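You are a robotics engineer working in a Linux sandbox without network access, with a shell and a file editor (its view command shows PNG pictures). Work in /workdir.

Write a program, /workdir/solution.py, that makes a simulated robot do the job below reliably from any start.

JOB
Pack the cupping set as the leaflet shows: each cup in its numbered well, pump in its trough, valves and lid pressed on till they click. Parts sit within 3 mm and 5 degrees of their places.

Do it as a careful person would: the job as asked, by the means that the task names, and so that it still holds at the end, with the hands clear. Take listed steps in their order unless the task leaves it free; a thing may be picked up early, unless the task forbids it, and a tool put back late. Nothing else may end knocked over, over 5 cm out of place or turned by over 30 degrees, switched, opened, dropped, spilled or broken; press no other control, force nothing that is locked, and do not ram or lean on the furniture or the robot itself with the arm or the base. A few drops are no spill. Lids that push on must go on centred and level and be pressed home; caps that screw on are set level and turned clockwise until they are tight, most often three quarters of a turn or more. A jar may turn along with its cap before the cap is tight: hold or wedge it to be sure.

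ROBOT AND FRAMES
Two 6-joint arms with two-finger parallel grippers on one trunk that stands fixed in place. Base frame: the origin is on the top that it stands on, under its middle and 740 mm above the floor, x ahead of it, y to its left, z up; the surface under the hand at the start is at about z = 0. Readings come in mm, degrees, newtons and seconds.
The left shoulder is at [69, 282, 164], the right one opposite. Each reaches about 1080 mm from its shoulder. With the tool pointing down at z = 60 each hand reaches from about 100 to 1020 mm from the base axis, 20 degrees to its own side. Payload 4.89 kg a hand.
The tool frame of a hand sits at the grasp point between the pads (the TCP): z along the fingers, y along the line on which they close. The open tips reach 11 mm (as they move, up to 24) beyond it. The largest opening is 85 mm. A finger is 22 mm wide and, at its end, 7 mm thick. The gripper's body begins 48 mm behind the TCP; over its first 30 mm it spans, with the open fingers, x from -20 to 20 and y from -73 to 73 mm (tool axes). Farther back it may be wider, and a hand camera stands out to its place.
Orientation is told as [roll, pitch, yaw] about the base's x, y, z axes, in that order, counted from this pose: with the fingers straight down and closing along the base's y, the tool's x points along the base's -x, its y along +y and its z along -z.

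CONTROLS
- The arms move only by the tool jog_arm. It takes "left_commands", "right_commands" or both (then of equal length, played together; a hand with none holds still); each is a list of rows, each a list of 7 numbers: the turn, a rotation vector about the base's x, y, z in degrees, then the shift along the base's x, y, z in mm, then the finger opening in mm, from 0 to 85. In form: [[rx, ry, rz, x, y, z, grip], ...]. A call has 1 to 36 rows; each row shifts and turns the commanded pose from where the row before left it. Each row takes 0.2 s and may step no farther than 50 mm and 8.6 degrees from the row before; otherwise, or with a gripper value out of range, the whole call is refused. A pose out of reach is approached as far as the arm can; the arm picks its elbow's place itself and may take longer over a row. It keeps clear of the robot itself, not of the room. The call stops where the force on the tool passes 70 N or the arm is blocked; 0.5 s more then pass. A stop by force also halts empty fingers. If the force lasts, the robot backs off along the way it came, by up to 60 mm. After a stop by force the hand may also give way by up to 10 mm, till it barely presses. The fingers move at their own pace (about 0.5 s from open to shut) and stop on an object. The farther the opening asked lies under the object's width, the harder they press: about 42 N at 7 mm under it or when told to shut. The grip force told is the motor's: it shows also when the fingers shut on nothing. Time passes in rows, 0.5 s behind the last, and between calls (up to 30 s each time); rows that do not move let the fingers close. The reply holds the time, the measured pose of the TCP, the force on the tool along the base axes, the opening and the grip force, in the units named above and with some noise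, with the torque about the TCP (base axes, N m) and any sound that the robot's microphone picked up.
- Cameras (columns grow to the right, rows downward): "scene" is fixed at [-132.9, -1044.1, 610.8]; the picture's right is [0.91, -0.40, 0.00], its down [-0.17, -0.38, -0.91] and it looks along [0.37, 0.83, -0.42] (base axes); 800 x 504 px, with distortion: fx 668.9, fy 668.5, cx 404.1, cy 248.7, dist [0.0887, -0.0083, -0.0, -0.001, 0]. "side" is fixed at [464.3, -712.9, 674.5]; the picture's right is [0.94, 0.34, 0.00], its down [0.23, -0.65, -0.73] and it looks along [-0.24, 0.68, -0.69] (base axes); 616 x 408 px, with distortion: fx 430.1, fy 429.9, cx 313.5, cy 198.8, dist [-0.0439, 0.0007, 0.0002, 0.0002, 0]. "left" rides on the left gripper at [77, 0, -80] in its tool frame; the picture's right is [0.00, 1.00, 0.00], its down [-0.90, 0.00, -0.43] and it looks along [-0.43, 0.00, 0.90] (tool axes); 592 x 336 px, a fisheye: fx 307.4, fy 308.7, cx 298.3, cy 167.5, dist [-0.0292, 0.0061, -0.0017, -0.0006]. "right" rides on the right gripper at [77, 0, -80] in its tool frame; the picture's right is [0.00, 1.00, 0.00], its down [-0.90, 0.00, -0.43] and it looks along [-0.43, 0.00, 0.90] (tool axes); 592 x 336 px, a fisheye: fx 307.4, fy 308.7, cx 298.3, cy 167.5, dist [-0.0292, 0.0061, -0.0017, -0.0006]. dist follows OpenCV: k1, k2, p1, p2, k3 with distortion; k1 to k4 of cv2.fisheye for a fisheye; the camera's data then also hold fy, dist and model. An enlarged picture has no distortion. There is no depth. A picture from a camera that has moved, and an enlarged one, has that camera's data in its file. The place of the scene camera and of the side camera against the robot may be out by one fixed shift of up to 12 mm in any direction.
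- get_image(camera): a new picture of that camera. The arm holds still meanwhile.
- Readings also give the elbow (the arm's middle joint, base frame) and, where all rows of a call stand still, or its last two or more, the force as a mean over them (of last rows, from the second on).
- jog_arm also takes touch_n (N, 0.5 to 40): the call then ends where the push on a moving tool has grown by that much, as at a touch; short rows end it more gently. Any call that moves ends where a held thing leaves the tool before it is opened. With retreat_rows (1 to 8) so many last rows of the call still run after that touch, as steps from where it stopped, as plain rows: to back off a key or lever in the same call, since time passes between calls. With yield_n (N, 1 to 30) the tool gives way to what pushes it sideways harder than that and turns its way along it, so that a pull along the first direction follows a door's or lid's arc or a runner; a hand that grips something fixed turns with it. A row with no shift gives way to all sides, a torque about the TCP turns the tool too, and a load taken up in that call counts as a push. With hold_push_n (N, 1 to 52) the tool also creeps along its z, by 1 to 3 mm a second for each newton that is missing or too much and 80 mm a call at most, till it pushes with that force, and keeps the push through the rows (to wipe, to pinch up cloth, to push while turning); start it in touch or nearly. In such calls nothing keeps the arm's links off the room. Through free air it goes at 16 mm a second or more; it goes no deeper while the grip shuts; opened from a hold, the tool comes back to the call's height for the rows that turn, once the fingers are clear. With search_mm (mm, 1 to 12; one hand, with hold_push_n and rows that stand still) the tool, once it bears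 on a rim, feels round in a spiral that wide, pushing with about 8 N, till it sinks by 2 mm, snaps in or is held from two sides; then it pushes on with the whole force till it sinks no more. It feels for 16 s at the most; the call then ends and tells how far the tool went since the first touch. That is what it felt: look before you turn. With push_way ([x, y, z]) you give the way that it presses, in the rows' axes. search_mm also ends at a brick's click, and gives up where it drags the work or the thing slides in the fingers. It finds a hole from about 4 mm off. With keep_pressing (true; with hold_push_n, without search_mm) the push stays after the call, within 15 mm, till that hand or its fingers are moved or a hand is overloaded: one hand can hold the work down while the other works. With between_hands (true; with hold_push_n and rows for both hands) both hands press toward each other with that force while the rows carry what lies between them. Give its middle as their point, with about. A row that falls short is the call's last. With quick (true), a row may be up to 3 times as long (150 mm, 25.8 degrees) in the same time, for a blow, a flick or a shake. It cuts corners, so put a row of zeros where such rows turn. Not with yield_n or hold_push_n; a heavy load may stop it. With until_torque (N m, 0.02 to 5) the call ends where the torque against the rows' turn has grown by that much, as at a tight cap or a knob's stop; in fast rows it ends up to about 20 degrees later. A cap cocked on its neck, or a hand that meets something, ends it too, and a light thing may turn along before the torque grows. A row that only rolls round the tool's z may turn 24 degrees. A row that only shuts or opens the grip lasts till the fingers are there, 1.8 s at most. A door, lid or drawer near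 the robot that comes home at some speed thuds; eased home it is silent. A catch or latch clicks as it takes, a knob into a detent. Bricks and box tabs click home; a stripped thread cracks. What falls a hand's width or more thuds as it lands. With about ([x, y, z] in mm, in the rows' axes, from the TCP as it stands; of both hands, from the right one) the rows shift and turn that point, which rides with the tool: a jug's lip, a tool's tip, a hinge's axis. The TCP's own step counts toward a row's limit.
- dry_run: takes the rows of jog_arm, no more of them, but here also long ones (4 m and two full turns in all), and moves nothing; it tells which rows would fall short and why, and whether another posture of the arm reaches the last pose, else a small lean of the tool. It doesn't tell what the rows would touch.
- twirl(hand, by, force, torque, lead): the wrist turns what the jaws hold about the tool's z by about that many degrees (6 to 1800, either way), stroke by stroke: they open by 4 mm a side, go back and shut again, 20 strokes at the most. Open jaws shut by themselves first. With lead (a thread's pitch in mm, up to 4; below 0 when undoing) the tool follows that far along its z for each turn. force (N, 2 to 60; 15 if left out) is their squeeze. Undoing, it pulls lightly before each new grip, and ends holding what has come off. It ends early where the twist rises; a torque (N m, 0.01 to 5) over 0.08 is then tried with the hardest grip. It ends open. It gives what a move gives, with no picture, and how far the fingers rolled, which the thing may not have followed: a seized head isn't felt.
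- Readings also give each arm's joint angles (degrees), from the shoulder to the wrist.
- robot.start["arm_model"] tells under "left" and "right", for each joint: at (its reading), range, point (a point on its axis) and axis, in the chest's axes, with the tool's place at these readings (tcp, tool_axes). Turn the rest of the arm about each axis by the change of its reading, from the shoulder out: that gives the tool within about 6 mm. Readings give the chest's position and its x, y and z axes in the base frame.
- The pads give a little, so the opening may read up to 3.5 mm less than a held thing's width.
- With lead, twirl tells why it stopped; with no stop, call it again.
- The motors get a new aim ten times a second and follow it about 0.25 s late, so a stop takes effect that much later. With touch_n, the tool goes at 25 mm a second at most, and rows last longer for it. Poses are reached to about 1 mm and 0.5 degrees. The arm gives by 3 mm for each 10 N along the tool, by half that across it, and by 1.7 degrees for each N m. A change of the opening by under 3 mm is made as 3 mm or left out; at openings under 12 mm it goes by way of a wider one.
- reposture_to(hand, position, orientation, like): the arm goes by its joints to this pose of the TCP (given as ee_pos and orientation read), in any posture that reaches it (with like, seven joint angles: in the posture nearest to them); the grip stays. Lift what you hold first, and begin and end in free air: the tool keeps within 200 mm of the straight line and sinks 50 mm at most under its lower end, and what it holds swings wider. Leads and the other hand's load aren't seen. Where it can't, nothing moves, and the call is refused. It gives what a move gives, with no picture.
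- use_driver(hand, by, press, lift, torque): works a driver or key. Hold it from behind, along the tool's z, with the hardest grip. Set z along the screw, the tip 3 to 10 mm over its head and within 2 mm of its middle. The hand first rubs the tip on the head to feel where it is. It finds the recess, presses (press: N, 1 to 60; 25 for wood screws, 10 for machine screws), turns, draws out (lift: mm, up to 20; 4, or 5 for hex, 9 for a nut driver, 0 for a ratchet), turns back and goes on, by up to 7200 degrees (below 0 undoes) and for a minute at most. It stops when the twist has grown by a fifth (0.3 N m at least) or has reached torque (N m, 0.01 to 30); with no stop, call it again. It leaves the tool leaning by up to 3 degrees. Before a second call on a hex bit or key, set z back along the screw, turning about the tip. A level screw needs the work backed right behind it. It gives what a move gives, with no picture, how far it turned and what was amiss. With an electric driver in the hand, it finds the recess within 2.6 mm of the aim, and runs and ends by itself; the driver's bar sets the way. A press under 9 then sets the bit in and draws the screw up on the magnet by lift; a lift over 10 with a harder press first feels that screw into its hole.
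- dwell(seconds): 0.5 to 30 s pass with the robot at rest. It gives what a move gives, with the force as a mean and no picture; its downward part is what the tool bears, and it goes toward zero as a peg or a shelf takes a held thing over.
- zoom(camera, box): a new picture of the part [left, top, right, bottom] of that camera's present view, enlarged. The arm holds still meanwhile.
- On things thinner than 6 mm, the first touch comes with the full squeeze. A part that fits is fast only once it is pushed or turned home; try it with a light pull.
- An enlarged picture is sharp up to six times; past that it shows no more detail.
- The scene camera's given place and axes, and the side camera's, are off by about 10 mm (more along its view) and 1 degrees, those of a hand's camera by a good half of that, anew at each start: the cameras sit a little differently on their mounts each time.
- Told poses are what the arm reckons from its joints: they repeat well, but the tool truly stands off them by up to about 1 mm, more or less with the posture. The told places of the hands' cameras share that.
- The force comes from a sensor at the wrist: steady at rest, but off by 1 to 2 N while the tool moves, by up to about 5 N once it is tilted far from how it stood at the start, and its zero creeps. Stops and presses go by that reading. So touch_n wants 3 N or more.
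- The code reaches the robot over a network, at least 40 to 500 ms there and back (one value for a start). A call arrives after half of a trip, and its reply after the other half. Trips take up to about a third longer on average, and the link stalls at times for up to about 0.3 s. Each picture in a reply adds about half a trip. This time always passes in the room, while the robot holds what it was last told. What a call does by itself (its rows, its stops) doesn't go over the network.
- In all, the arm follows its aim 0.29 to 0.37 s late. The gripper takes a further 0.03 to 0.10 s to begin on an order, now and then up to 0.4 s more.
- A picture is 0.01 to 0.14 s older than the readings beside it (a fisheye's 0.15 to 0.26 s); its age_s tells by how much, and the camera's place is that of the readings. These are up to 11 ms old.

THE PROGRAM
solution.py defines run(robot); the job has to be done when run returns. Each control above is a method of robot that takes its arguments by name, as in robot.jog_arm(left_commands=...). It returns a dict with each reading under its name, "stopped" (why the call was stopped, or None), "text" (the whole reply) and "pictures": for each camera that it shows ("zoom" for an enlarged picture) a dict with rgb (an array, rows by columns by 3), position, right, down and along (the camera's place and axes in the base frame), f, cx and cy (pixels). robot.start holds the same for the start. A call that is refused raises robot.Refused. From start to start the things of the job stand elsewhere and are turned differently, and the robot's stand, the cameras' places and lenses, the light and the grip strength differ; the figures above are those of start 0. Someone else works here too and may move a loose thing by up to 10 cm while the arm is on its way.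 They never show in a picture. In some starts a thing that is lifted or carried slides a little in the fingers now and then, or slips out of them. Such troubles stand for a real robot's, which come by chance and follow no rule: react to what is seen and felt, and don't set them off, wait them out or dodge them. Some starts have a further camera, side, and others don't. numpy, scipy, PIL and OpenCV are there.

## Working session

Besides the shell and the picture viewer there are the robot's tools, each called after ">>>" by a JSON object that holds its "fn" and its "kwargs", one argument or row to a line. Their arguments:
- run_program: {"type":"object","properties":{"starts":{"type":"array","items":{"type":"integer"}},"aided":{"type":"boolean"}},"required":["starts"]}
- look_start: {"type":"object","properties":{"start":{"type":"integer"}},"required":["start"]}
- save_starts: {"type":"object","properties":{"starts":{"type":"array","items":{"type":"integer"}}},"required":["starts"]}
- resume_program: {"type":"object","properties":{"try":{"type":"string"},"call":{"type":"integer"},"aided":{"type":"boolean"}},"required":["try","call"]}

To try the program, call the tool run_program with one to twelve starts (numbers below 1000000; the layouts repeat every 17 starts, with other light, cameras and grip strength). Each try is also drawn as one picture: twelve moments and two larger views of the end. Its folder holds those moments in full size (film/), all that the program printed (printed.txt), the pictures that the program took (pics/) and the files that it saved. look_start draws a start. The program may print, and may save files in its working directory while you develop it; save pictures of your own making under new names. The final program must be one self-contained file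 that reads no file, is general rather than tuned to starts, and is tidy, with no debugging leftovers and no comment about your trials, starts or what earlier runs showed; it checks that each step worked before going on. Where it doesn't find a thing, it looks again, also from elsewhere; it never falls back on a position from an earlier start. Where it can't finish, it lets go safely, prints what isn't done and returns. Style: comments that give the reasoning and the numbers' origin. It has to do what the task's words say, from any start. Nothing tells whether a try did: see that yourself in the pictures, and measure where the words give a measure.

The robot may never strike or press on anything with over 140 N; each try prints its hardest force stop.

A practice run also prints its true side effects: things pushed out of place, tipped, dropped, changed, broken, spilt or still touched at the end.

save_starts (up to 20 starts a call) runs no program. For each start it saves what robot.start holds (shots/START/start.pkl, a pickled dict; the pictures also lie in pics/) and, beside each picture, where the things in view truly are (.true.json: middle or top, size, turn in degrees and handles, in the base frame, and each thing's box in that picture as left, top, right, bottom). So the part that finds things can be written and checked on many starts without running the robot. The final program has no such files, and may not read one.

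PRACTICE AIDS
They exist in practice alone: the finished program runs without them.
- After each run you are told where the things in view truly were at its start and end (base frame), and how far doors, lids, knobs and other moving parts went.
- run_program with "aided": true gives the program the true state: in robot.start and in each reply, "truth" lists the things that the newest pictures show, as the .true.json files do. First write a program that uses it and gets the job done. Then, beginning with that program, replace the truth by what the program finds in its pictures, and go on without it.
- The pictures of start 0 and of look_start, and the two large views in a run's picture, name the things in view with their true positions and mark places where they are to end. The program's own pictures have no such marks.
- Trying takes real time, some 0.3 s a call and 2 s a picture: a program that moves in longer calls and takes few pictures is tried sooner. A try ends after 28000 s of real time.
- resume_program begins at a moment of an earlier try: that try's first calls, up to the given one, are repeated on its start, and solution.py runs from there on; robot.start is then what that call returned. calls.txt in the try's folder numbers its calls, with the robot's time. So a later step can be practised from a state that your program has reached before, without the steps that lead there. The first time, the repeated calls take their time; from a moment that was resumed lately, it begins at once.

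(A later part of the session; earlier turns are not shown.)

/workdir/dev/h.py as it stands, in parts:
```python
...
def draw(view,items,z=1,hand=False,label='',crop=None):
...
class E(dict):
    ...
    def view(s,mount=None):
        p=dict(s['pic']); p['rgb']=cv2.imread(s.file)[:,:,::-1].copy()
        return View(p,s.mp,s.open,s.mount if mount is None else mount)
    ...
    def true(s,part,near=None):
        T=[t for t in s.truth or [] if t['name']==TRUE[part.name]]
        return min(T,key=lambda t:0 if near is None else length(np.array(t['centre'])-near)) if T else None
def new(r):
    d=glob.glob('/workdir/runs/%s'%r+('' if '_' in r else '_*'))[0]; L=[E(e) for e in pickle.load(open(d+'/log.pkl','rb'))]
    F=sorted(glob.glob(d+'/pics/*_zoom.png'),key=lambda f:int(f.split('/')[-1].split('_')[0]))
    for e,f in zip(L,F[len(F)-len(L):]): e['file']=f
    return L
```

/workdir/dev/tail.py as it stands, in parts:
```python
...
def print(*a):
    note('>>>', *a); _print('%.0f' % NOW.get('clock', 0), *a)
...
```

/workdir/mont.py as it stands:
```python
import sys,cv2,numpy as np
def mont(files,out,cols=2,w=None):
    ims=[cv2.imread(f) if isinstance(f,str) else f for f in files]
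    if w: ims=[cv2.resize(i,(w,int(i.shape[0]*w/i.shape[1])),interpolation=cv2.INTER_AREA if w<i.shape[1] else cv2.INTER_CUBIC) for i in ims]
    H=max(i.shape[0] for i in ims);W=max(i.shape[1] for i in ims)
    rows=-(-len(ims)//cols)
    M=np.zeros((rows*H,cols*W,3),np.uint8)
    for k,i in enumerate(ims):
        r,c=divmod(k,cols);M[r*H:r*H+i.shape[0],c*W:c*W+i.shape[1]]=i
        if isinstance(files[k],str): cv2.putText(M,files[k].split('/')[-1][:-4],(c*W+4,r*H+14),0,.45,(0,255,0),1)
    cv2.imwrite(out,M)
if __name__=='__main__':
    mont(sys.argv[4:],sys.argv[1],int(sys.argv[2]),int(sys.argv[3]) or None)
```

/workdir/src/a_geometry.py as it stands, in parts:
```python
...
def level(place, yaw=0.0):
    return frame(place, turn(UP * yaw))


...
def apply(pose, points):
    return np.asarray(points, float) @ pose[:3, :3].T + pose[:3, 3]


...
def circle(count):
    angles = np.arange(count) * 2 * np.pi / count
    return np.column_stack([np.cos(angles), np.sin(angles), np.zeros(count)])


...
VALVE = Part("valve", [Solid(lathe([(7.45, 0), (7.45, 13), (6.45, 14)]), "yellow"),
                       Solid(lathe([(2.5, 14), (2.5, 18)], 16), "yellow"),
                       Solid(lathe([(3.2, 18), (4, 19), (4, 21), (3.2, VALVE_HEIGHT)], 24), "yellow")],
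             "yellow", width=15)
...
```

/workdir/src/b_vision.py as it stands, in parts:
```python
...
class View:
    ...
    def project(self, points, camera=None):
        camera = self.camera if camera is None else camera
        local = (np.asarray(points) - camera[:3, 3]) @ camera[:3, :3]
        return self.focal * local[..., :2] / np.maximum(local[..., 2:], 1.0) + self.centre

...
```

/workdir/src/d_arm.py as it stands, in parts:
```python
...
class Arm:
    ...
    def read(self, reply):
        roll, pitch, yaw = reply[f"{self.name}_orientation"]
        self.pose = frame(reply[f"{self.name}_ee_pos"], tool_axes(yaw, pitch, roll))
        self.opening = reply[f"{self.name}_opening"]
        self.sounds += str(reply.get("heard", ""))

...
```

View /workdir/view/a.png

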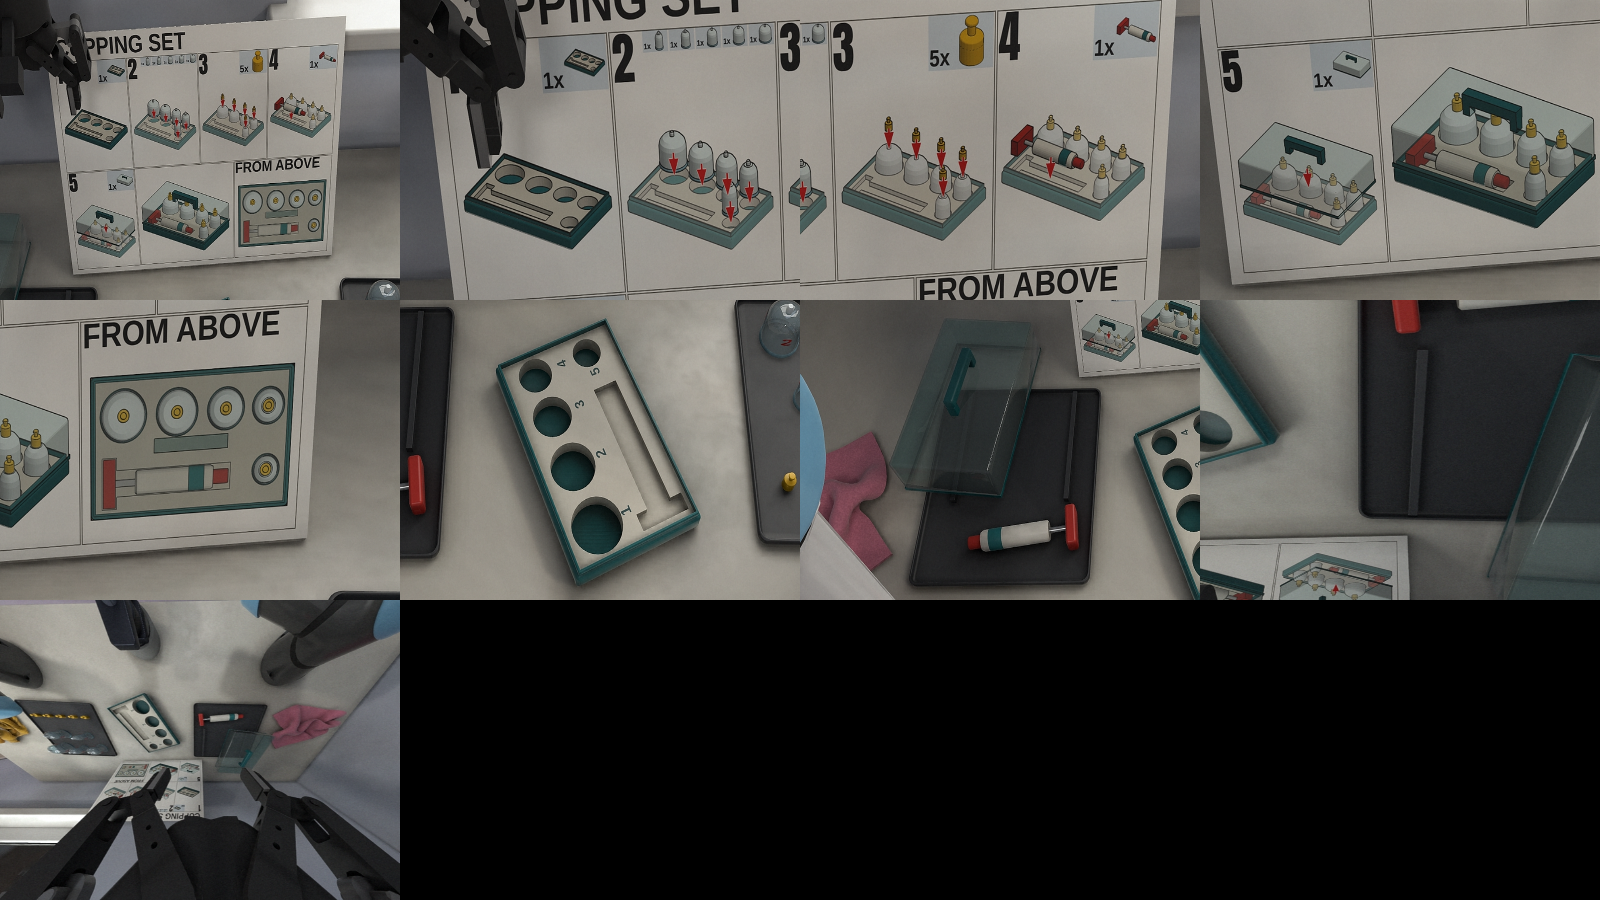

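```bash
cd /workdir; grep -v "^ *[0-9.]* dry" runs/029_start5/events.txt | cut -c1-170 | awk '/INJECTED DROP of valve/{f=1} f' | grep -v "see_case\|sits F\|overlook" | awk '$1<1560' | awk '$1<880 || $1>1085'
```

```text
 745.9 >>> INJECTED DROP of valve at [351.2  23.3 148.7]
 745.9 >>> Setback: the valve left the fingers.
 768.0 pic 87 #476 pack/pick [ 236.8 -277.2  142.8   30.9   30.4]
 768.0    see_loose v(178,-312) v(222,-338)
 775.7 pic 88 #479 grasp/reach_round [ 195.1 -301.9   61.4   30.9   30.3]
 780.2    feel_to touch z 9.9
 782.0    reach_round s0.96 err [0.4 0.4 3. ] yaw 0.5/89 tilt 0.1/0 tool [ 181.1 -309.5   36.2   30.5   30. ]
 786.5    grasp valve open 14.8 held [-10.6   0.   27.8]
 789.7 pic 89 #489 pack/insert [374.2  60.9 149.6  37.7  30.7]
 789.7    see_load s0.60 [-15.4   0.1  35.9] pitch 30.3 err [ 1.2  0.8 -6.1] yaw 7.9/95 tilt 0.0/0 moved [-0.4  0.2  3.6]
 793.6 pic 90 #493 insert/aim_at [388.8  71.9 136.6  37.7  30.7]
 793.6    see_load s0.59 [-15.1   0.1  35.5] pitch 30.2 err [ 0.8  0.8 -5.6] yaw 7.9/95 tilt 0.9/0 moved [-0.7 -0.1  3.4]
 793.6    see_nipple s0.54 [-0.6 -0.3  0. ]
 798.8    settle [0.1 0.3 0.6] [ 0.  -0.4  0.1]
 800.7    feel_to touch z 64.0
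 809.6 >>> Setback: the valve is not under the fingers.
 830.9 pic 94 #516 pack/pick [ 287.5 -355.9  143.4  -14.6   30.3]
 830.9    see_loose v(220,-339)
 840.1 pic 95 #519 grasp/reach_round [ 240.6 -343.7   61.3  -14.1   30.3]
 844.9    feel_to touch z 6.0
 846.6    reach_round s0.00 err [ 0.4 -0.1  0.1] yaw 0.6/82 tilt 0.0/0 tool [ 224.6 -339.2   33.3  -14.4   30. ]
 851.2    grasp valve open 14.8 held [-10.7   0.   27.9]
 854.4 pic 96 #529 pack/insert [375.2  57.2 148.9  -7.2  30.6]
 854.4    see_load s0.95 [-11.5   0.1  29.4] pitch 30.2 err [ 0.3 -0.1 -2.3] yaw 8.0/90 tilt 0.5/0 moved [ 0.5  0.2 -0.3]
 858.3 pic 97 #533 insert/aim_at [393.9  55.  129.5  -7.2  30.6]
 858.3    see_load s0.88 [-11.4   0.3  29.2] pitch 30.1 err [ 1.  -0.2 -1.4] yaw 8.0/90 tilt 0.5/0 moved [0.8 0.4 0.6]
 858.3    see_nipple s0.62 [-0.2 -1.   0. ]
 861.1    settle [ 0.  -0.2  0.1] [-0.1  0.3  0.3]
 863.2    feel_to touch z 61.9
 871.5    feel_to touch z 84.9
 878.5 #544 jog_arm None snap
1088.0 pic 117 #647 pack/pick [304.5 -12.9 163.1 -89.7   0.2]
1088.0    see_loose v(306,-5)
1092.7 pic 118 #651 pack/pick [313.2  85.  164.3 -94.5  38. ]
1092.7    see_loose v(305,-2)
1107.6 pic 119 #655 pack/pick [ 345.  -188.9  160.5  -77.7   58.2]
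1107.6    see_loose v(306,-17)
1117.1 pic 120 #659 pack/pick [320.3  68.3 164.4 -99.8  37. ]
1117.1    see_loose 
1136.9    see_loose 
1147.4    see_loose v(305,-12)
1158.9 pic 123 #670 pack/pick [307.4  63.2 164.4  87.4  33.5]
1158.9    see_loose v(305,-12)
1164.6 pic 124 #674 pack/pick [304.2 -11.7 162.8  90.2   0.1]
1164.6    see_loose v(305,-16)
1172.3 pic 125 #677 grasp/reach_round [304.6 -16.1  85.4  90.2   0.1]
1172.3 >>> Setback: the valve is no longer under the fingers.
1177.3    see_loose 
1188.8    see_loose v(305,-12)
1200.7 pic 128 #688 pack/pick [304.3  62.9 164.4  90.2  33.3]
1200.7    see_loose v(304,-12)
1206.7 pic 129 #692 pack/pick [303.8 -12.2 162.8  90.4   0.2]
1206.7    see_loose v(304,-15)
1214.6 pic 130 #695 grasp/reach_round [303.6 -15.5  85.1  90.4   0.2]
1214.6 >>> Setback: the valve is no longer under the fingers.
1219.5    see_loose 
1230.9    see_loose v(305,-13)
1243.3 pic 133 #706 pack/pick [305.8  63.3 164.4  89.4  33.4]
1243.3    see_loose v(305,-12)
1249.6 pic 134 #710 pack/pick [304.5 -12.  163.1  90.3   0.1]
1249.6    see_loose v(305,-11)
1249.6 >>> Setback: the right hand has no room to grip the valve.
1261.1    park right [ 429.2 -215.2  949.8] [24.0, -11.6, 0.0, 58.3, 136.8, 113.7, -0.3]
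1268.7    see_loose 
1281.6    see_loose v(304,-12)
1294.3 pic 137 #726 pack/pick [303.6 -12.1 163.  -89.5   0.1]
1294.3    see_loose v(305,-6)
1299.2 pic 138 #730 pack/pick [319.2  83.2 163.9 -98.7  37.5]
1299.2    see_loose 
1315.0    see_loose 
1327.2    see_loose v(305,-12)
1339.9 pic 141 #740 pack/pick [304.  -12.4 162.7 -89.2   0.4]
1339.9    see_loose v(305,-11)
1347.1 pic 142 #743 grasp/reach_round [303.9 -11.4  86.1 -90.2   0.5]
1352.5    feel_to touch z 16.9
1354.2    reach_round s0.52 err [-0.6 -5.4  4. ] yaw -0.3/132 tilt 0.0/95 tool [304.4 -14.5  44.  -90.3   0. ]
1358.8    grasp valve open 14.8 held [-1.5  0.  27.3]
1360.6 pic 143 #753 pack/insert [415.2 -18.8 147.2 -97.4   0.4]
1360.6    see_load s0.24 [-1.5  0.  27.3] pitch 0.2 err [-1.1 -6.2  3.9] yaw -7.3/154 tilt 0.0/94 moved [6.3 0.3 3.9]
1364.5 pic 144 #757 insert/aim_at [411.8 -38.5 125.3 -96.9   0.4]
1364.5    see_load s0.23 [-1.5  0.  27.3] pitch 0.2 err [-0.5 -6.9  4. ] yaw -6.8/154 tilt 0.0/94 moved [ 6.9 -0.3  4. ]
1364.5    see_nipple s0.81 [-0.2 -0.3  0. ]
1372.0    settle [ 0.1  0.1 -0.4] [ 0.3 -0.3  0. ]
1373.4    feel_to touch z 69.3
1377.5 pic 145 #765 insert/aim_at [412.7 -37.4 125.6 -96.9   0.4]
1377.5    see_load s0.27 [-1.5  0.  27.3] pitch 0.2 err [-0.6 -5.8  3.3] yaw -6.8/157 tilt 0.0/95 moved [ 5.8 -0.1  3.3]
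1377.5    see_nipple s0.79 [-0.2  0.3  0. ]
1382.7    settle [0.1 0.1 0.2] [ 0.3 -0.2  0. ]
1384.2    feel_to touch z 69.2
1388.2 pic 146 #772 insert/aim_at [412.4 -37.8 125.3 -96.9   0.4]
1388.2    see_load s0.24 [-1.5  0.  27.3] pitch 0.2 err [-0.9 -6.2  3. ] yaw -6.8/159 tilt 0.0/94 moved [6.3 0.2 3. ]
1388.2    see_nipple s0.79 [-0.2  0.   0. ]
1395.7    settle [ 0.2 -0.2 -0.1] [-0.3  0.  -0.2]
1397.3    feel_to touch z 68.9
1401.4 pic 147 #780 insert/aim_at [412.3 -37.9 125.7 -96.6   0.4]
1401.4    see_load s0.24 [-1.5  0.  27.3] pitch 0.2 err [-1.  -6.4  3.4] yaw -6.5/161 tilt 0.7/94 moved [6.4 0.3 3.4]
1401.4    see_nipple s0.81 [-0.   0.1  0. ]
1408.9    settle [-0.2 -0.3 -0.5] [-0.3  0.  -0.2]
1410.4    feel_to touch z 69.3
1414.4 pic 148 #788 insert/aim_at [412.9 -37.4 125.6 -96.6   0.5]
1414.4    see_load s0.27 [-1.5  0.  27.3] pitch 0.2 err [-0.4 -5.8  3.3] yaw -6.5/162 tilt 0.2/94 moved [ 5.9 -0.2  3.3]
1414.4    see_nipple s0.81 [0.1 0.2 0. ]
1419.6    settle [-0.2 -0.1  0.4] [-0.1  0.  -0.2]
1421.2    feel_to touch z 68.9
1425.2 pic 149 #795 insert/aim_at [412.7 -38.1 125.3 -96.6   0.5]
1425.2    see_load s0.27 [-1.5  0.  27.3] pitch 0.2 err [-0.6 -6.5  3. ] yaw -6.5/163 tilt 0.7/94 moved [ 6.5 -0.1  3. ]
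1425.2    see_nipple s0.84 [ 0. -0.  0.]
1432.8    settle [-0.3  0.1  0.3] [-0.2  0.   0. ]
1434.3    feel_to touch z 68.9
1438.4 pic 150 #803 insert/aim_at [412.4 -38.2 125.1 -96.9   0.5]
1438.4    see_load s0.29 [-1.5  0.  27.3] pitch 0.2 err [-0.9 -6.6  2.8] yaw -6.8/163 tilt 0.8/94 moved [6.7 0.1 2.8]
1438.4    see_nipple s0.77 [-0. -0.  0.]
1445.9    settle [0.3 0.1 0.1] [ 0.1 -0.2  0. ]
1447.5    feel_to touch z 68.6
1451.6 pic 151 #811 insert/aim_at [412.6 -38.2 125.  -96.9   0.5]
1451.6    see_load s0.28 [-1.5  0.  27.3] pitch 0.2 err [-0.6 -6.5  2.7] yaw -6.8/164 tilt 0.5/94 moved [ 6.5 -0.1  2.7]
1451.6    see_nipple s0.81 [ 0.1 -0.1  0. ]
1456.8    settle [-0.4 -0.1  0.4] [-0.4  0.  -0.2]
1458.3    feel_to touch z 69.5
1459.6 >>> Setback: the valve does not go in.
1471.7    feel_to touch z 3.4
1495.0 pic 155 #837 pack/pick [ 223.5 -337.4  141.     0.4    0.4]
1495.0    see_loose v(226,-332)
1504.0 pic 156 #841 pack/pick [ 219.6 -244.   143.6  -86.1   36.8]
1504.0    see_loose v(226,-332)
1519.4 pic 157 #844 grasp/reach_round [ 224.3 -309.4   53.1  -87.4   38.9]
1524.0    feel_to touch z 5.7
1525.8    reach_round s0.00 err [ 0.1 -0.9  0.5] yaw -94.6/153 tilt 96.1/95 tool [ 226.1 -325.6   32.3  -87.3   41.1]
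1530.3    grasp valve open 14.8 held [ 0.2  0.  26.4]
1543.3    feel_to touch z 12.1
1553.3 pic 158 #874 pack/pick [ 223.3 -337.7  141.     0.3    0.5]
1553.3    see_loose v(210,-357)
```

```bash
cd /workdir; cat > dev/t20.py <<'EOF'
exec(open('/workdir/dev/h.py').read())
ims=[]; L=new('029_start5')
for i in (87,88,89,90,96,97):
    e=L[i]; v=e.view()
    if e.load:
        it=[(VALVE,v.tool@e.load[1])]
    else:
        t=e.true(VALVE,np.array([178,-312,10])); print(t['centre'],t['tilt']); it=[(VALVE,level(np.array(t['centre'])-[0,0,11]))]
    ims.append(draw(v,it,z=3,label=f'{i}',crop=35))
cv2.imwrite('/workdir/view/a.png',np.vstack([np.hstack(ims[:3]),np.hstack(ims[3:])]))
EOF
python dev/t20.py; cat runs/02[79]*/events.txt | grep -A12 "grasp valve" | grep "see_load\|touch" | awk '{print $2,$3,$4,$5}' | grep -v "^see_load" | awk '{print $4}' | sort -n | tr '\n' ' '; echo;  cat runs/02[79]*/events.txt | grep -A12 "grasp valve" | grep "see_load" | awk '{print $3}' | sort -n | uniq -c | tr '\n' ' '
```

```text
[177.0, -312.0, 15.0] 0
[177.0, -312.0, 15.0] 0
0.0 2.5 3.5 3.6 3.7 3.7 3.8 3.9 4.0 4.2 4.3 4.3 4.3 4.3 4.4 4.4 5.0 5.2 5.2 5.2 5.2 5.3 5.3 5.3 5.4 5.4 5.4 5.4 5.4 5.4 5.4 5.4 5.4 5.4 5.4 5.4 5.5 5.5 5.6 5.6 5.6 5.7 5.8 5.8 5.8 5.9 5.9 6.0 6.0 6.0 11.3 11.7 12.0 12.0 12.1 12.1 12.1 12.1 12.2 12.2 12.2 12.3 12.3 12.4 12.4 12.4 12.4 12.5 12.5 12.5 12.5 12.5 12.5 12.6 12.6 12.6 12.6 12.7 12.7 12.7 12.9 13.3 61.8 61.9 62.0 62.0 62.2 62.3 62.3 62.3 62.5 62.5 62.5 62.6 62.7 62.7 62.8 62.9 62.9 62.9 63.0 63.0 63.1 63.1 63.2 63.2 63.3 63.3 63.4 63.4 63.4 63.5 63.6 63.6 63.6 63.7 63.7 63.7 63.8 63.8 63.8 63.8 63.9 63.9 64.0 64.0 64.0 64.0 64.2 64.2 64.3 69.3 84.4 84.6 84.6 84.6 84.7 84.7 84.7 84.7 84.7 84.7 84.7 84.7 84.7 84.7 84.7 84.8 84.8 84.8 84.8 84.8 84.8 84.8 84.8 84.8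 84.8 84.9 84.9 84.9 84.9 84.9 84.9 84.9 84.9 84.9 84.9 84.9 84.9 85.0 85.0 85.0 85.0 85.0 85.0 85.0 85.0 85.0 85.0 85.1 
      1 s0.23       1 s0.24       1 s0.27       2 s0.50       1 s0.52       1 s0.56       3 s0.57       4 s0.59       6 s0.60       3 s0.62       3 s0.63       1 s0.64       8 s0.65       2 s0.66       3 s0.67       4 s0.68       2 s0.69       6 s0.70       4 s0.71       1 s0.72       1 s0.73       5 s0.74       1 s0.75       5 s0.76       2 s0.77       1 s0.78       4 s0.80       5 s0.81       1 s0.82       2 s0.84       2 s0.85       4 s0.86       1 s0.87       2 s0.88       1 s0.89       1 s0.91       3 s0.95       3 s1.00 
```

View /workdir/view/a.png

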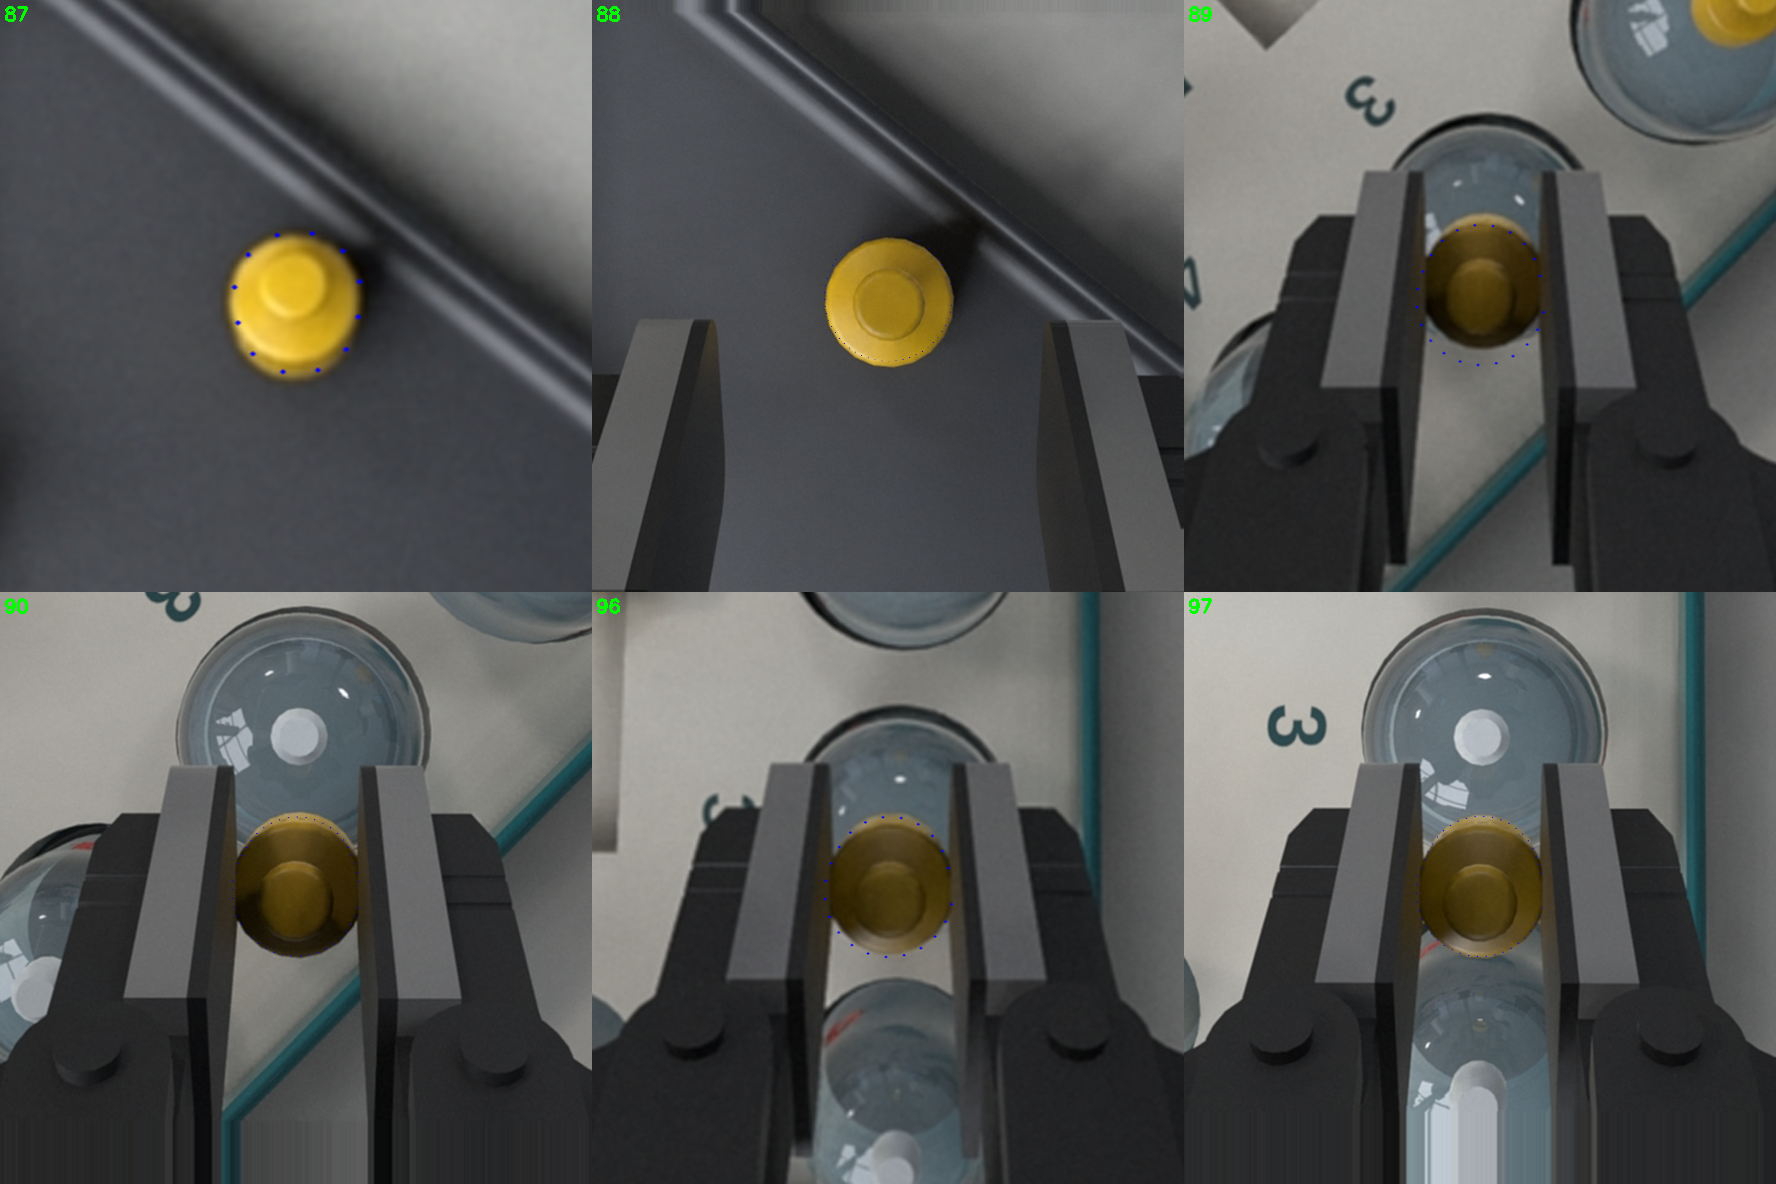

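```bash
cd /workdir; grep -v "^ *[0-9.]* dry" runs/029_start5/events.txt | cut -c1-170 | grep -v "see_case\|sits F\|overlook" | awk '$1>1540 && $1<1760'; cat > dev/t20.py <<'EOF'
exec(open('/workdir/dev/h.py').read())
ims=[]; L=new('029_start5')
for i in (117,118,124,142,158,160):
    e=L[i]; v=e.view()
    t=e.true(VALVE,np.array([305,-12,10] if i<150 else [210,-357,10])); print(t['centre'],t['tilt'],t['yaw']); it=[(VALVE,level(np.array(t['centre'])-[0,0,11]))]
    ims.append(draw(v,it,z=3,label=f'{i}',crop=45))
cv2.imwrite('/workdir/view/a.png',np.vstack([np.hstack(ims[:3]),np.hstack(ims[3:])]))
EOF
python dev/t20.py
```

```text
1543.3    feel_to touch z 12.1
1553.3 pic 158 #874 pack/pick [ 223.3 -337.7  141.     0.3    0.5]
1553.3    see_loose v(210,-357)
1562.7 pic 159 #881 pack/pick [ 194.2 -373.2  142.9 -129.6   14.4]
1562.7    see_loose v(210,-357)
1572.6 pic 160 #884 grasp/reach_round [ 209.2 -355.8   57.5 -129.6   12.3]
1577.2    feel_to touch z 5.5
1578.9    reach_round s0.00 err [0.7 0.2 1.2] yaw -98.2/-42 tilt 89.7/95 tool [ 214.6 -350.9   33.2 -129.9    9.7]
1583.4    grasp valve open 14.8 held [-0.3  0.  21.3]
1593.1    feel_to touch z 12.2
1600.9 pic 161 #905 pack/pick [ 227.  -355.7  143.   -77.5   12.9]
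1600.9    see_loose v(227,-336)
1610.8 pic 162 #908 grasp/reach_round [ 225.5 -334.6   57.7  -78.1   11.9]
1615.4    feel_to touch z 5.4
1617.1    reach_round s0.00 err [-0.2  0.1  1.3] yaw 50.3/12 tilt 90.1/95 tool [ 225.3 -328.5   33.4  -78.9   10.1]
1622.1    grasp valve open 14.8 held [-1.1 -0.  21.3]
1630.5    feel_to touch z 12.7
1638.4 pic 163 #929 pack/pick [ 227.1 -355.8  142.6  -77.6   12.9]
1638.4    see_loose v(221,-335)
1648.1 pic 164 #932 grasp/reach_round [ 219.8 -333.3   57.5  -78.5   12.1]
1652.8    feel_to touch z 5.6
1654.5    reach_round s0.00 err [-0.   0.1  1.1] yaw -154.3/13 tilt 90.0/95 tool [ 219.3 -327.5   33.2  -77.1   10. ]
1659.0    grasp valve open 15.1 held [-0.4 -0.  21. ]
1667.4    feel_to touch z 12.3
1675.2 pic 165 #953 pack/pick [ 227.2 -355.9  143.   -77.5   12.8]
1675.2    see_loose v(229,-336)
1685.2 pic 166 #956 grasp/reach_round [ 227.5 -333.4   57.4  -77.9   11.5]
1689.8    feel_to touch z 5.4
1691.5    reach_round s0.00 err [ 0.3 -0.   0.9] yaw 150.5/17 tilt 90.3/95 tool [ 226.9 -327.7   33.   -77.8   10.3]
1696.1    grasp valve open 15.1 held [-0.6  0.  20.9]
1704.5    feel_to touch z 12.4
1712.4 pic 167 #977 pack/pick [ 227.1 -355.7  142.7  -77.5   12.9]
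1712.4    see_loose v(223,-338)
1721.8 pic 168 #980 grasp/reach_round [ 221.5 -336.2   57.7  -74.9   12. ]
1726.5    feel_to touch z 5.4
1728.2    reach_round s0.00 err [-0.6 -0.1  1. ] yaw 171.7/18 tilt 90.2/95 tool [ 220.7 -329.8   33.1  -75.9   10.2]
1732.7    grasp valve open 15.1 held [-1.   0.  20.7]
1741.1    feel_to touch z 12.5
1747.4 >>> Setback: the valve is never where it was last seen.
[305.0, -9.0, 24.0] 95 132.0
[305.0, -9.0, 24.0] 95 132.0
[305.0, -9.0, 24.0] 95 132.0
[305.0, -9.0, 24.0] 95 132.0
[209.0, -357.0, 11.0] 95 -42.0
[209.0, -357.0, 11.0] 95 -42.0
```

View /workdir/view/a.png

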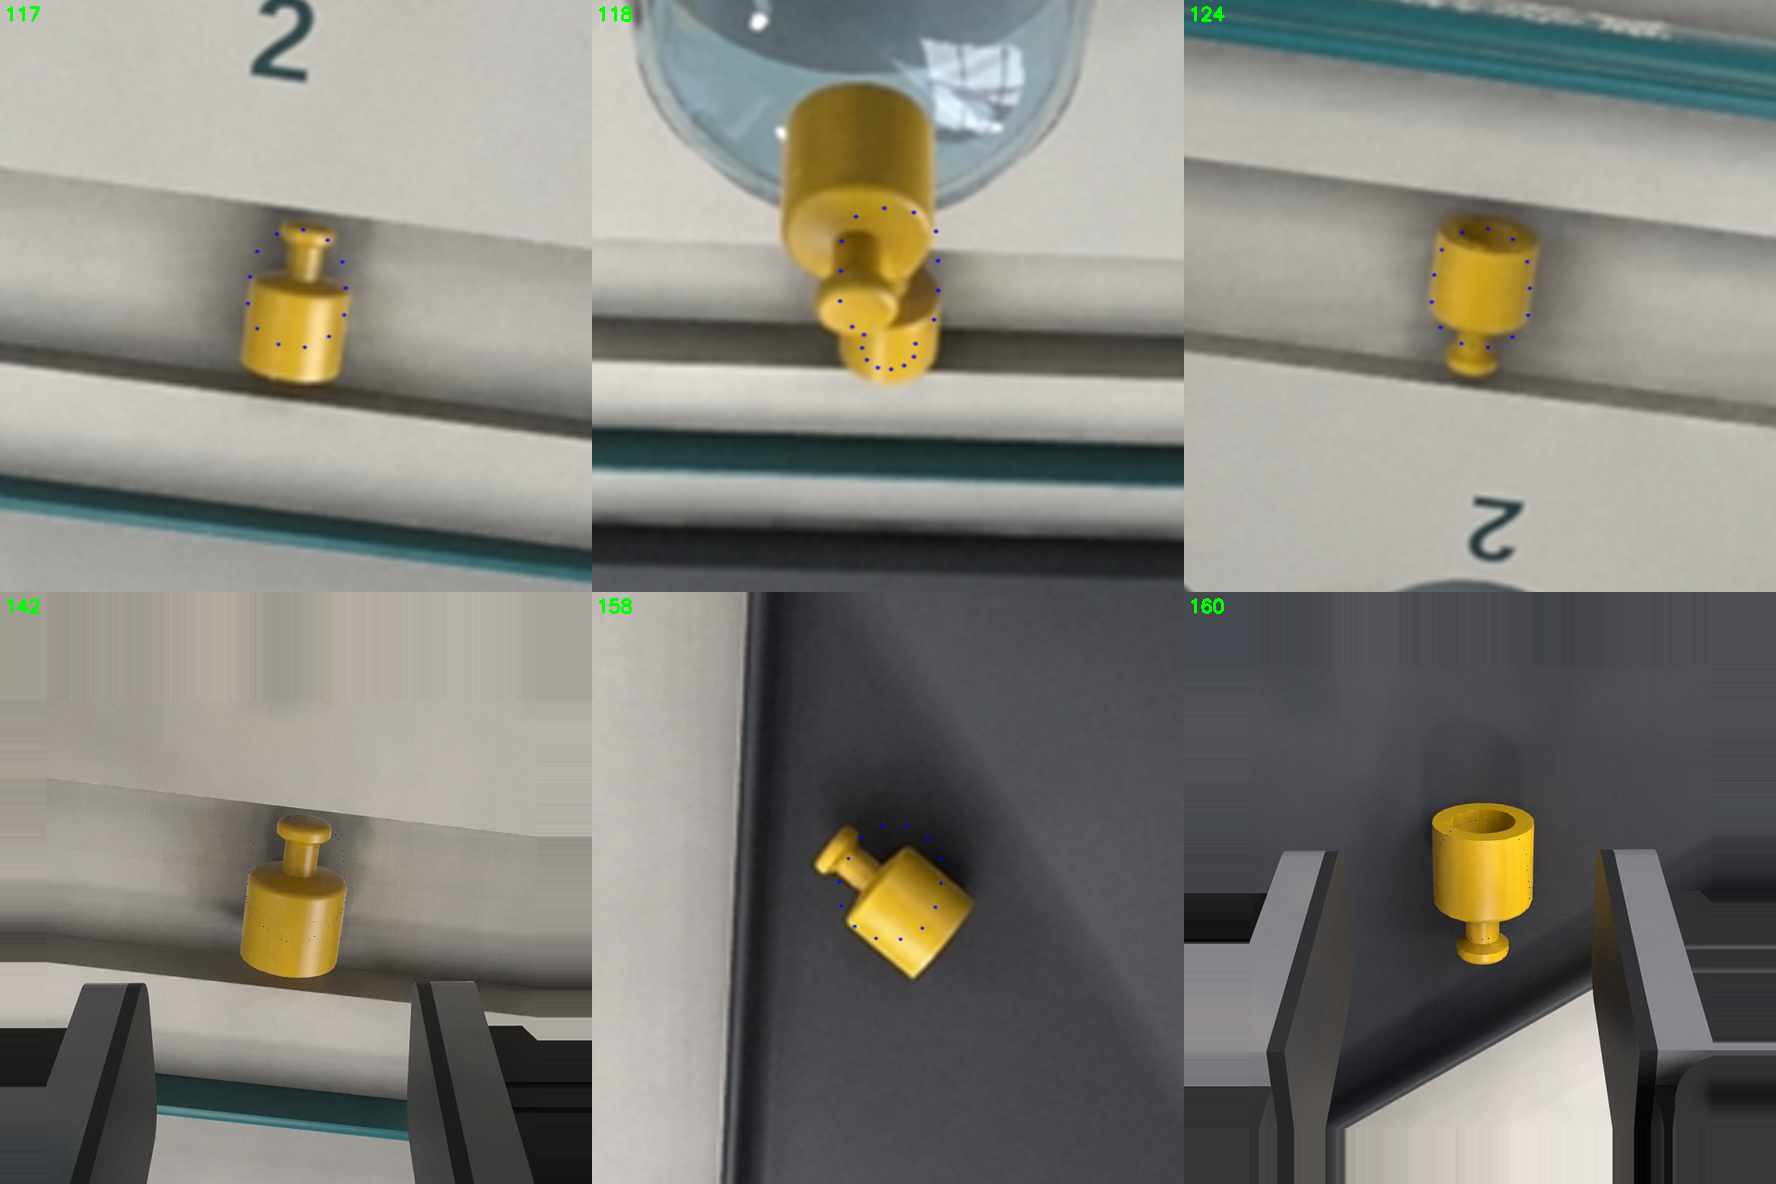

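```bash
cd /workdir; cat > dev/t20.py <<'EOF'
exec(open('/workdir/dev/h.py').read())
L=new('029_start5')
seen=set()
for r in ('029_start5','029_start9','029_start12','029_start31','027_start33'):
  for e in new(r):
    for t in e.truth or []:
        if 'tray' in t['name'] and (r,t['name']) not in seen: seen.add((r,t['name'])); print(r,{k:v for k,v in t.items() if k not in('box',)})
ims=[]
e=L[88]; v=e.view(); t=[t for t in e.truth if 'cupping tray' in t['name']]
for i in (87,88,160,158):
    e=L[i]; v=e.view(); im=cv2.resize(v.rgb[:,:,::-1],None,fx=1.5,fy=1.5)
    T=level((318,-258,0),-98)
    for (a,b,z,c) in ((150,135,12,(0,0,255)),(146,131,12,(0,255,0)),(140,125,4,(255,0,0))):
        P=np.vstack([np.linspace(p,q,120) for p,q in zip([(-a,-b,z),(a,-b,z),(a,b,z),(-a,b,z)],[(a,-b,z),(a,b,z),(-a,b,z),(-a,-b,z)])])
        for u in v.project(apply(T,P))*1.5: cv2.circle(im,(int(u[0]),int(u[1])),1,c,-1)
    ims.append(cv2.resize(im,(800,800)))
cv2.imwrite('/workdir/view/a.png',np.vstack([np.hstack(ims[:2]),np.hstack(ims[2:])]))
EOF
python dev/t20.py
```

```text
029_start5 {'name': 'black pump tray', 'centre': [363.0, 359.0, 7.0], 'size': [270.0, 300.0, 14.0], 'yaw': -94.0, 'tilt': 0, 'foot_top_z': [0.0, 14.0]}
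029_start5 {'name': 'black cupping tray', 'centre': [318.0, -258.0, 6.0], 'size': [270.0, 300.0, 12.0], 'yaw': -98.0, 'tilt': 0, 'foot_top_z': [0.0, 12.0]}
029_start9 {'name': 'black pump tray', 'centre': [364.0, 335.0, 7.0], 'size': [270.0, 300.0, 14.0], 'yaw': -93.0, 'tilt': 0, 'foot_top_z': [0.0, 14.0]}
029_start9 {'name': 'black cupping tray', 'centre': [332.0, -294.0, 6.0], 'size': [270.0, 300.0, 12.0], 'yaw': -106.0, 'tilt': 0, 'foot_top_z': [0.0, 12.0]}
029_start12 {'name': 'black pump tray', 'centre': [371.0, 238.0, 7.0], 'size': [270.0, 300.0, 14.0], 'yaw': -89.0, 'tilt': 0, 'foot_top_z': [0.0, 14.0]}
029_start12 {'name': 'black cupping tray', 'centre': [311.0, -383.0, 6.0], 'size': [270.0, 300.0, 12.0], 'yaw': -90.0, 'tilt': 0, 'foot_top_z': [0.0, 12.0]}
029_start31 {'name': 'black pump tray', 'centre': [355.0, 245.0, 7.0], 'size': [270.0, 300.0, 14.0], 'yaw': -90.0, 'tilt': 0, 'foot_top_z': [0.0, 14.0]}
029_start31 {'name': 'black cupping tray', 'centre': [342.0, -372.0, 6.0], 'size': [270.0, 300.0, 12.0], 'yaw': -86.0, 'tilt': 0, 'foot_top_z': [0.0, 12.0]}
027_start33 {'name': 'black pump tray', 'centre': [304.0, 315.0, 7.0], 'size': [270.0, 300.0, 14.0], 'yaw': -84.0, 'tilt': 0, 'foot_top_z': [0.0, 14.0]}
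027_start33 {'name': 'black cupping tray', 'centre': [312.0, -315.0, 6.0], 'size': [270.0, 300.0, 12.0], 'yaw': -90.0, 'tilt': 0, 'foot_top_z': [0.0, 12.0]}
```

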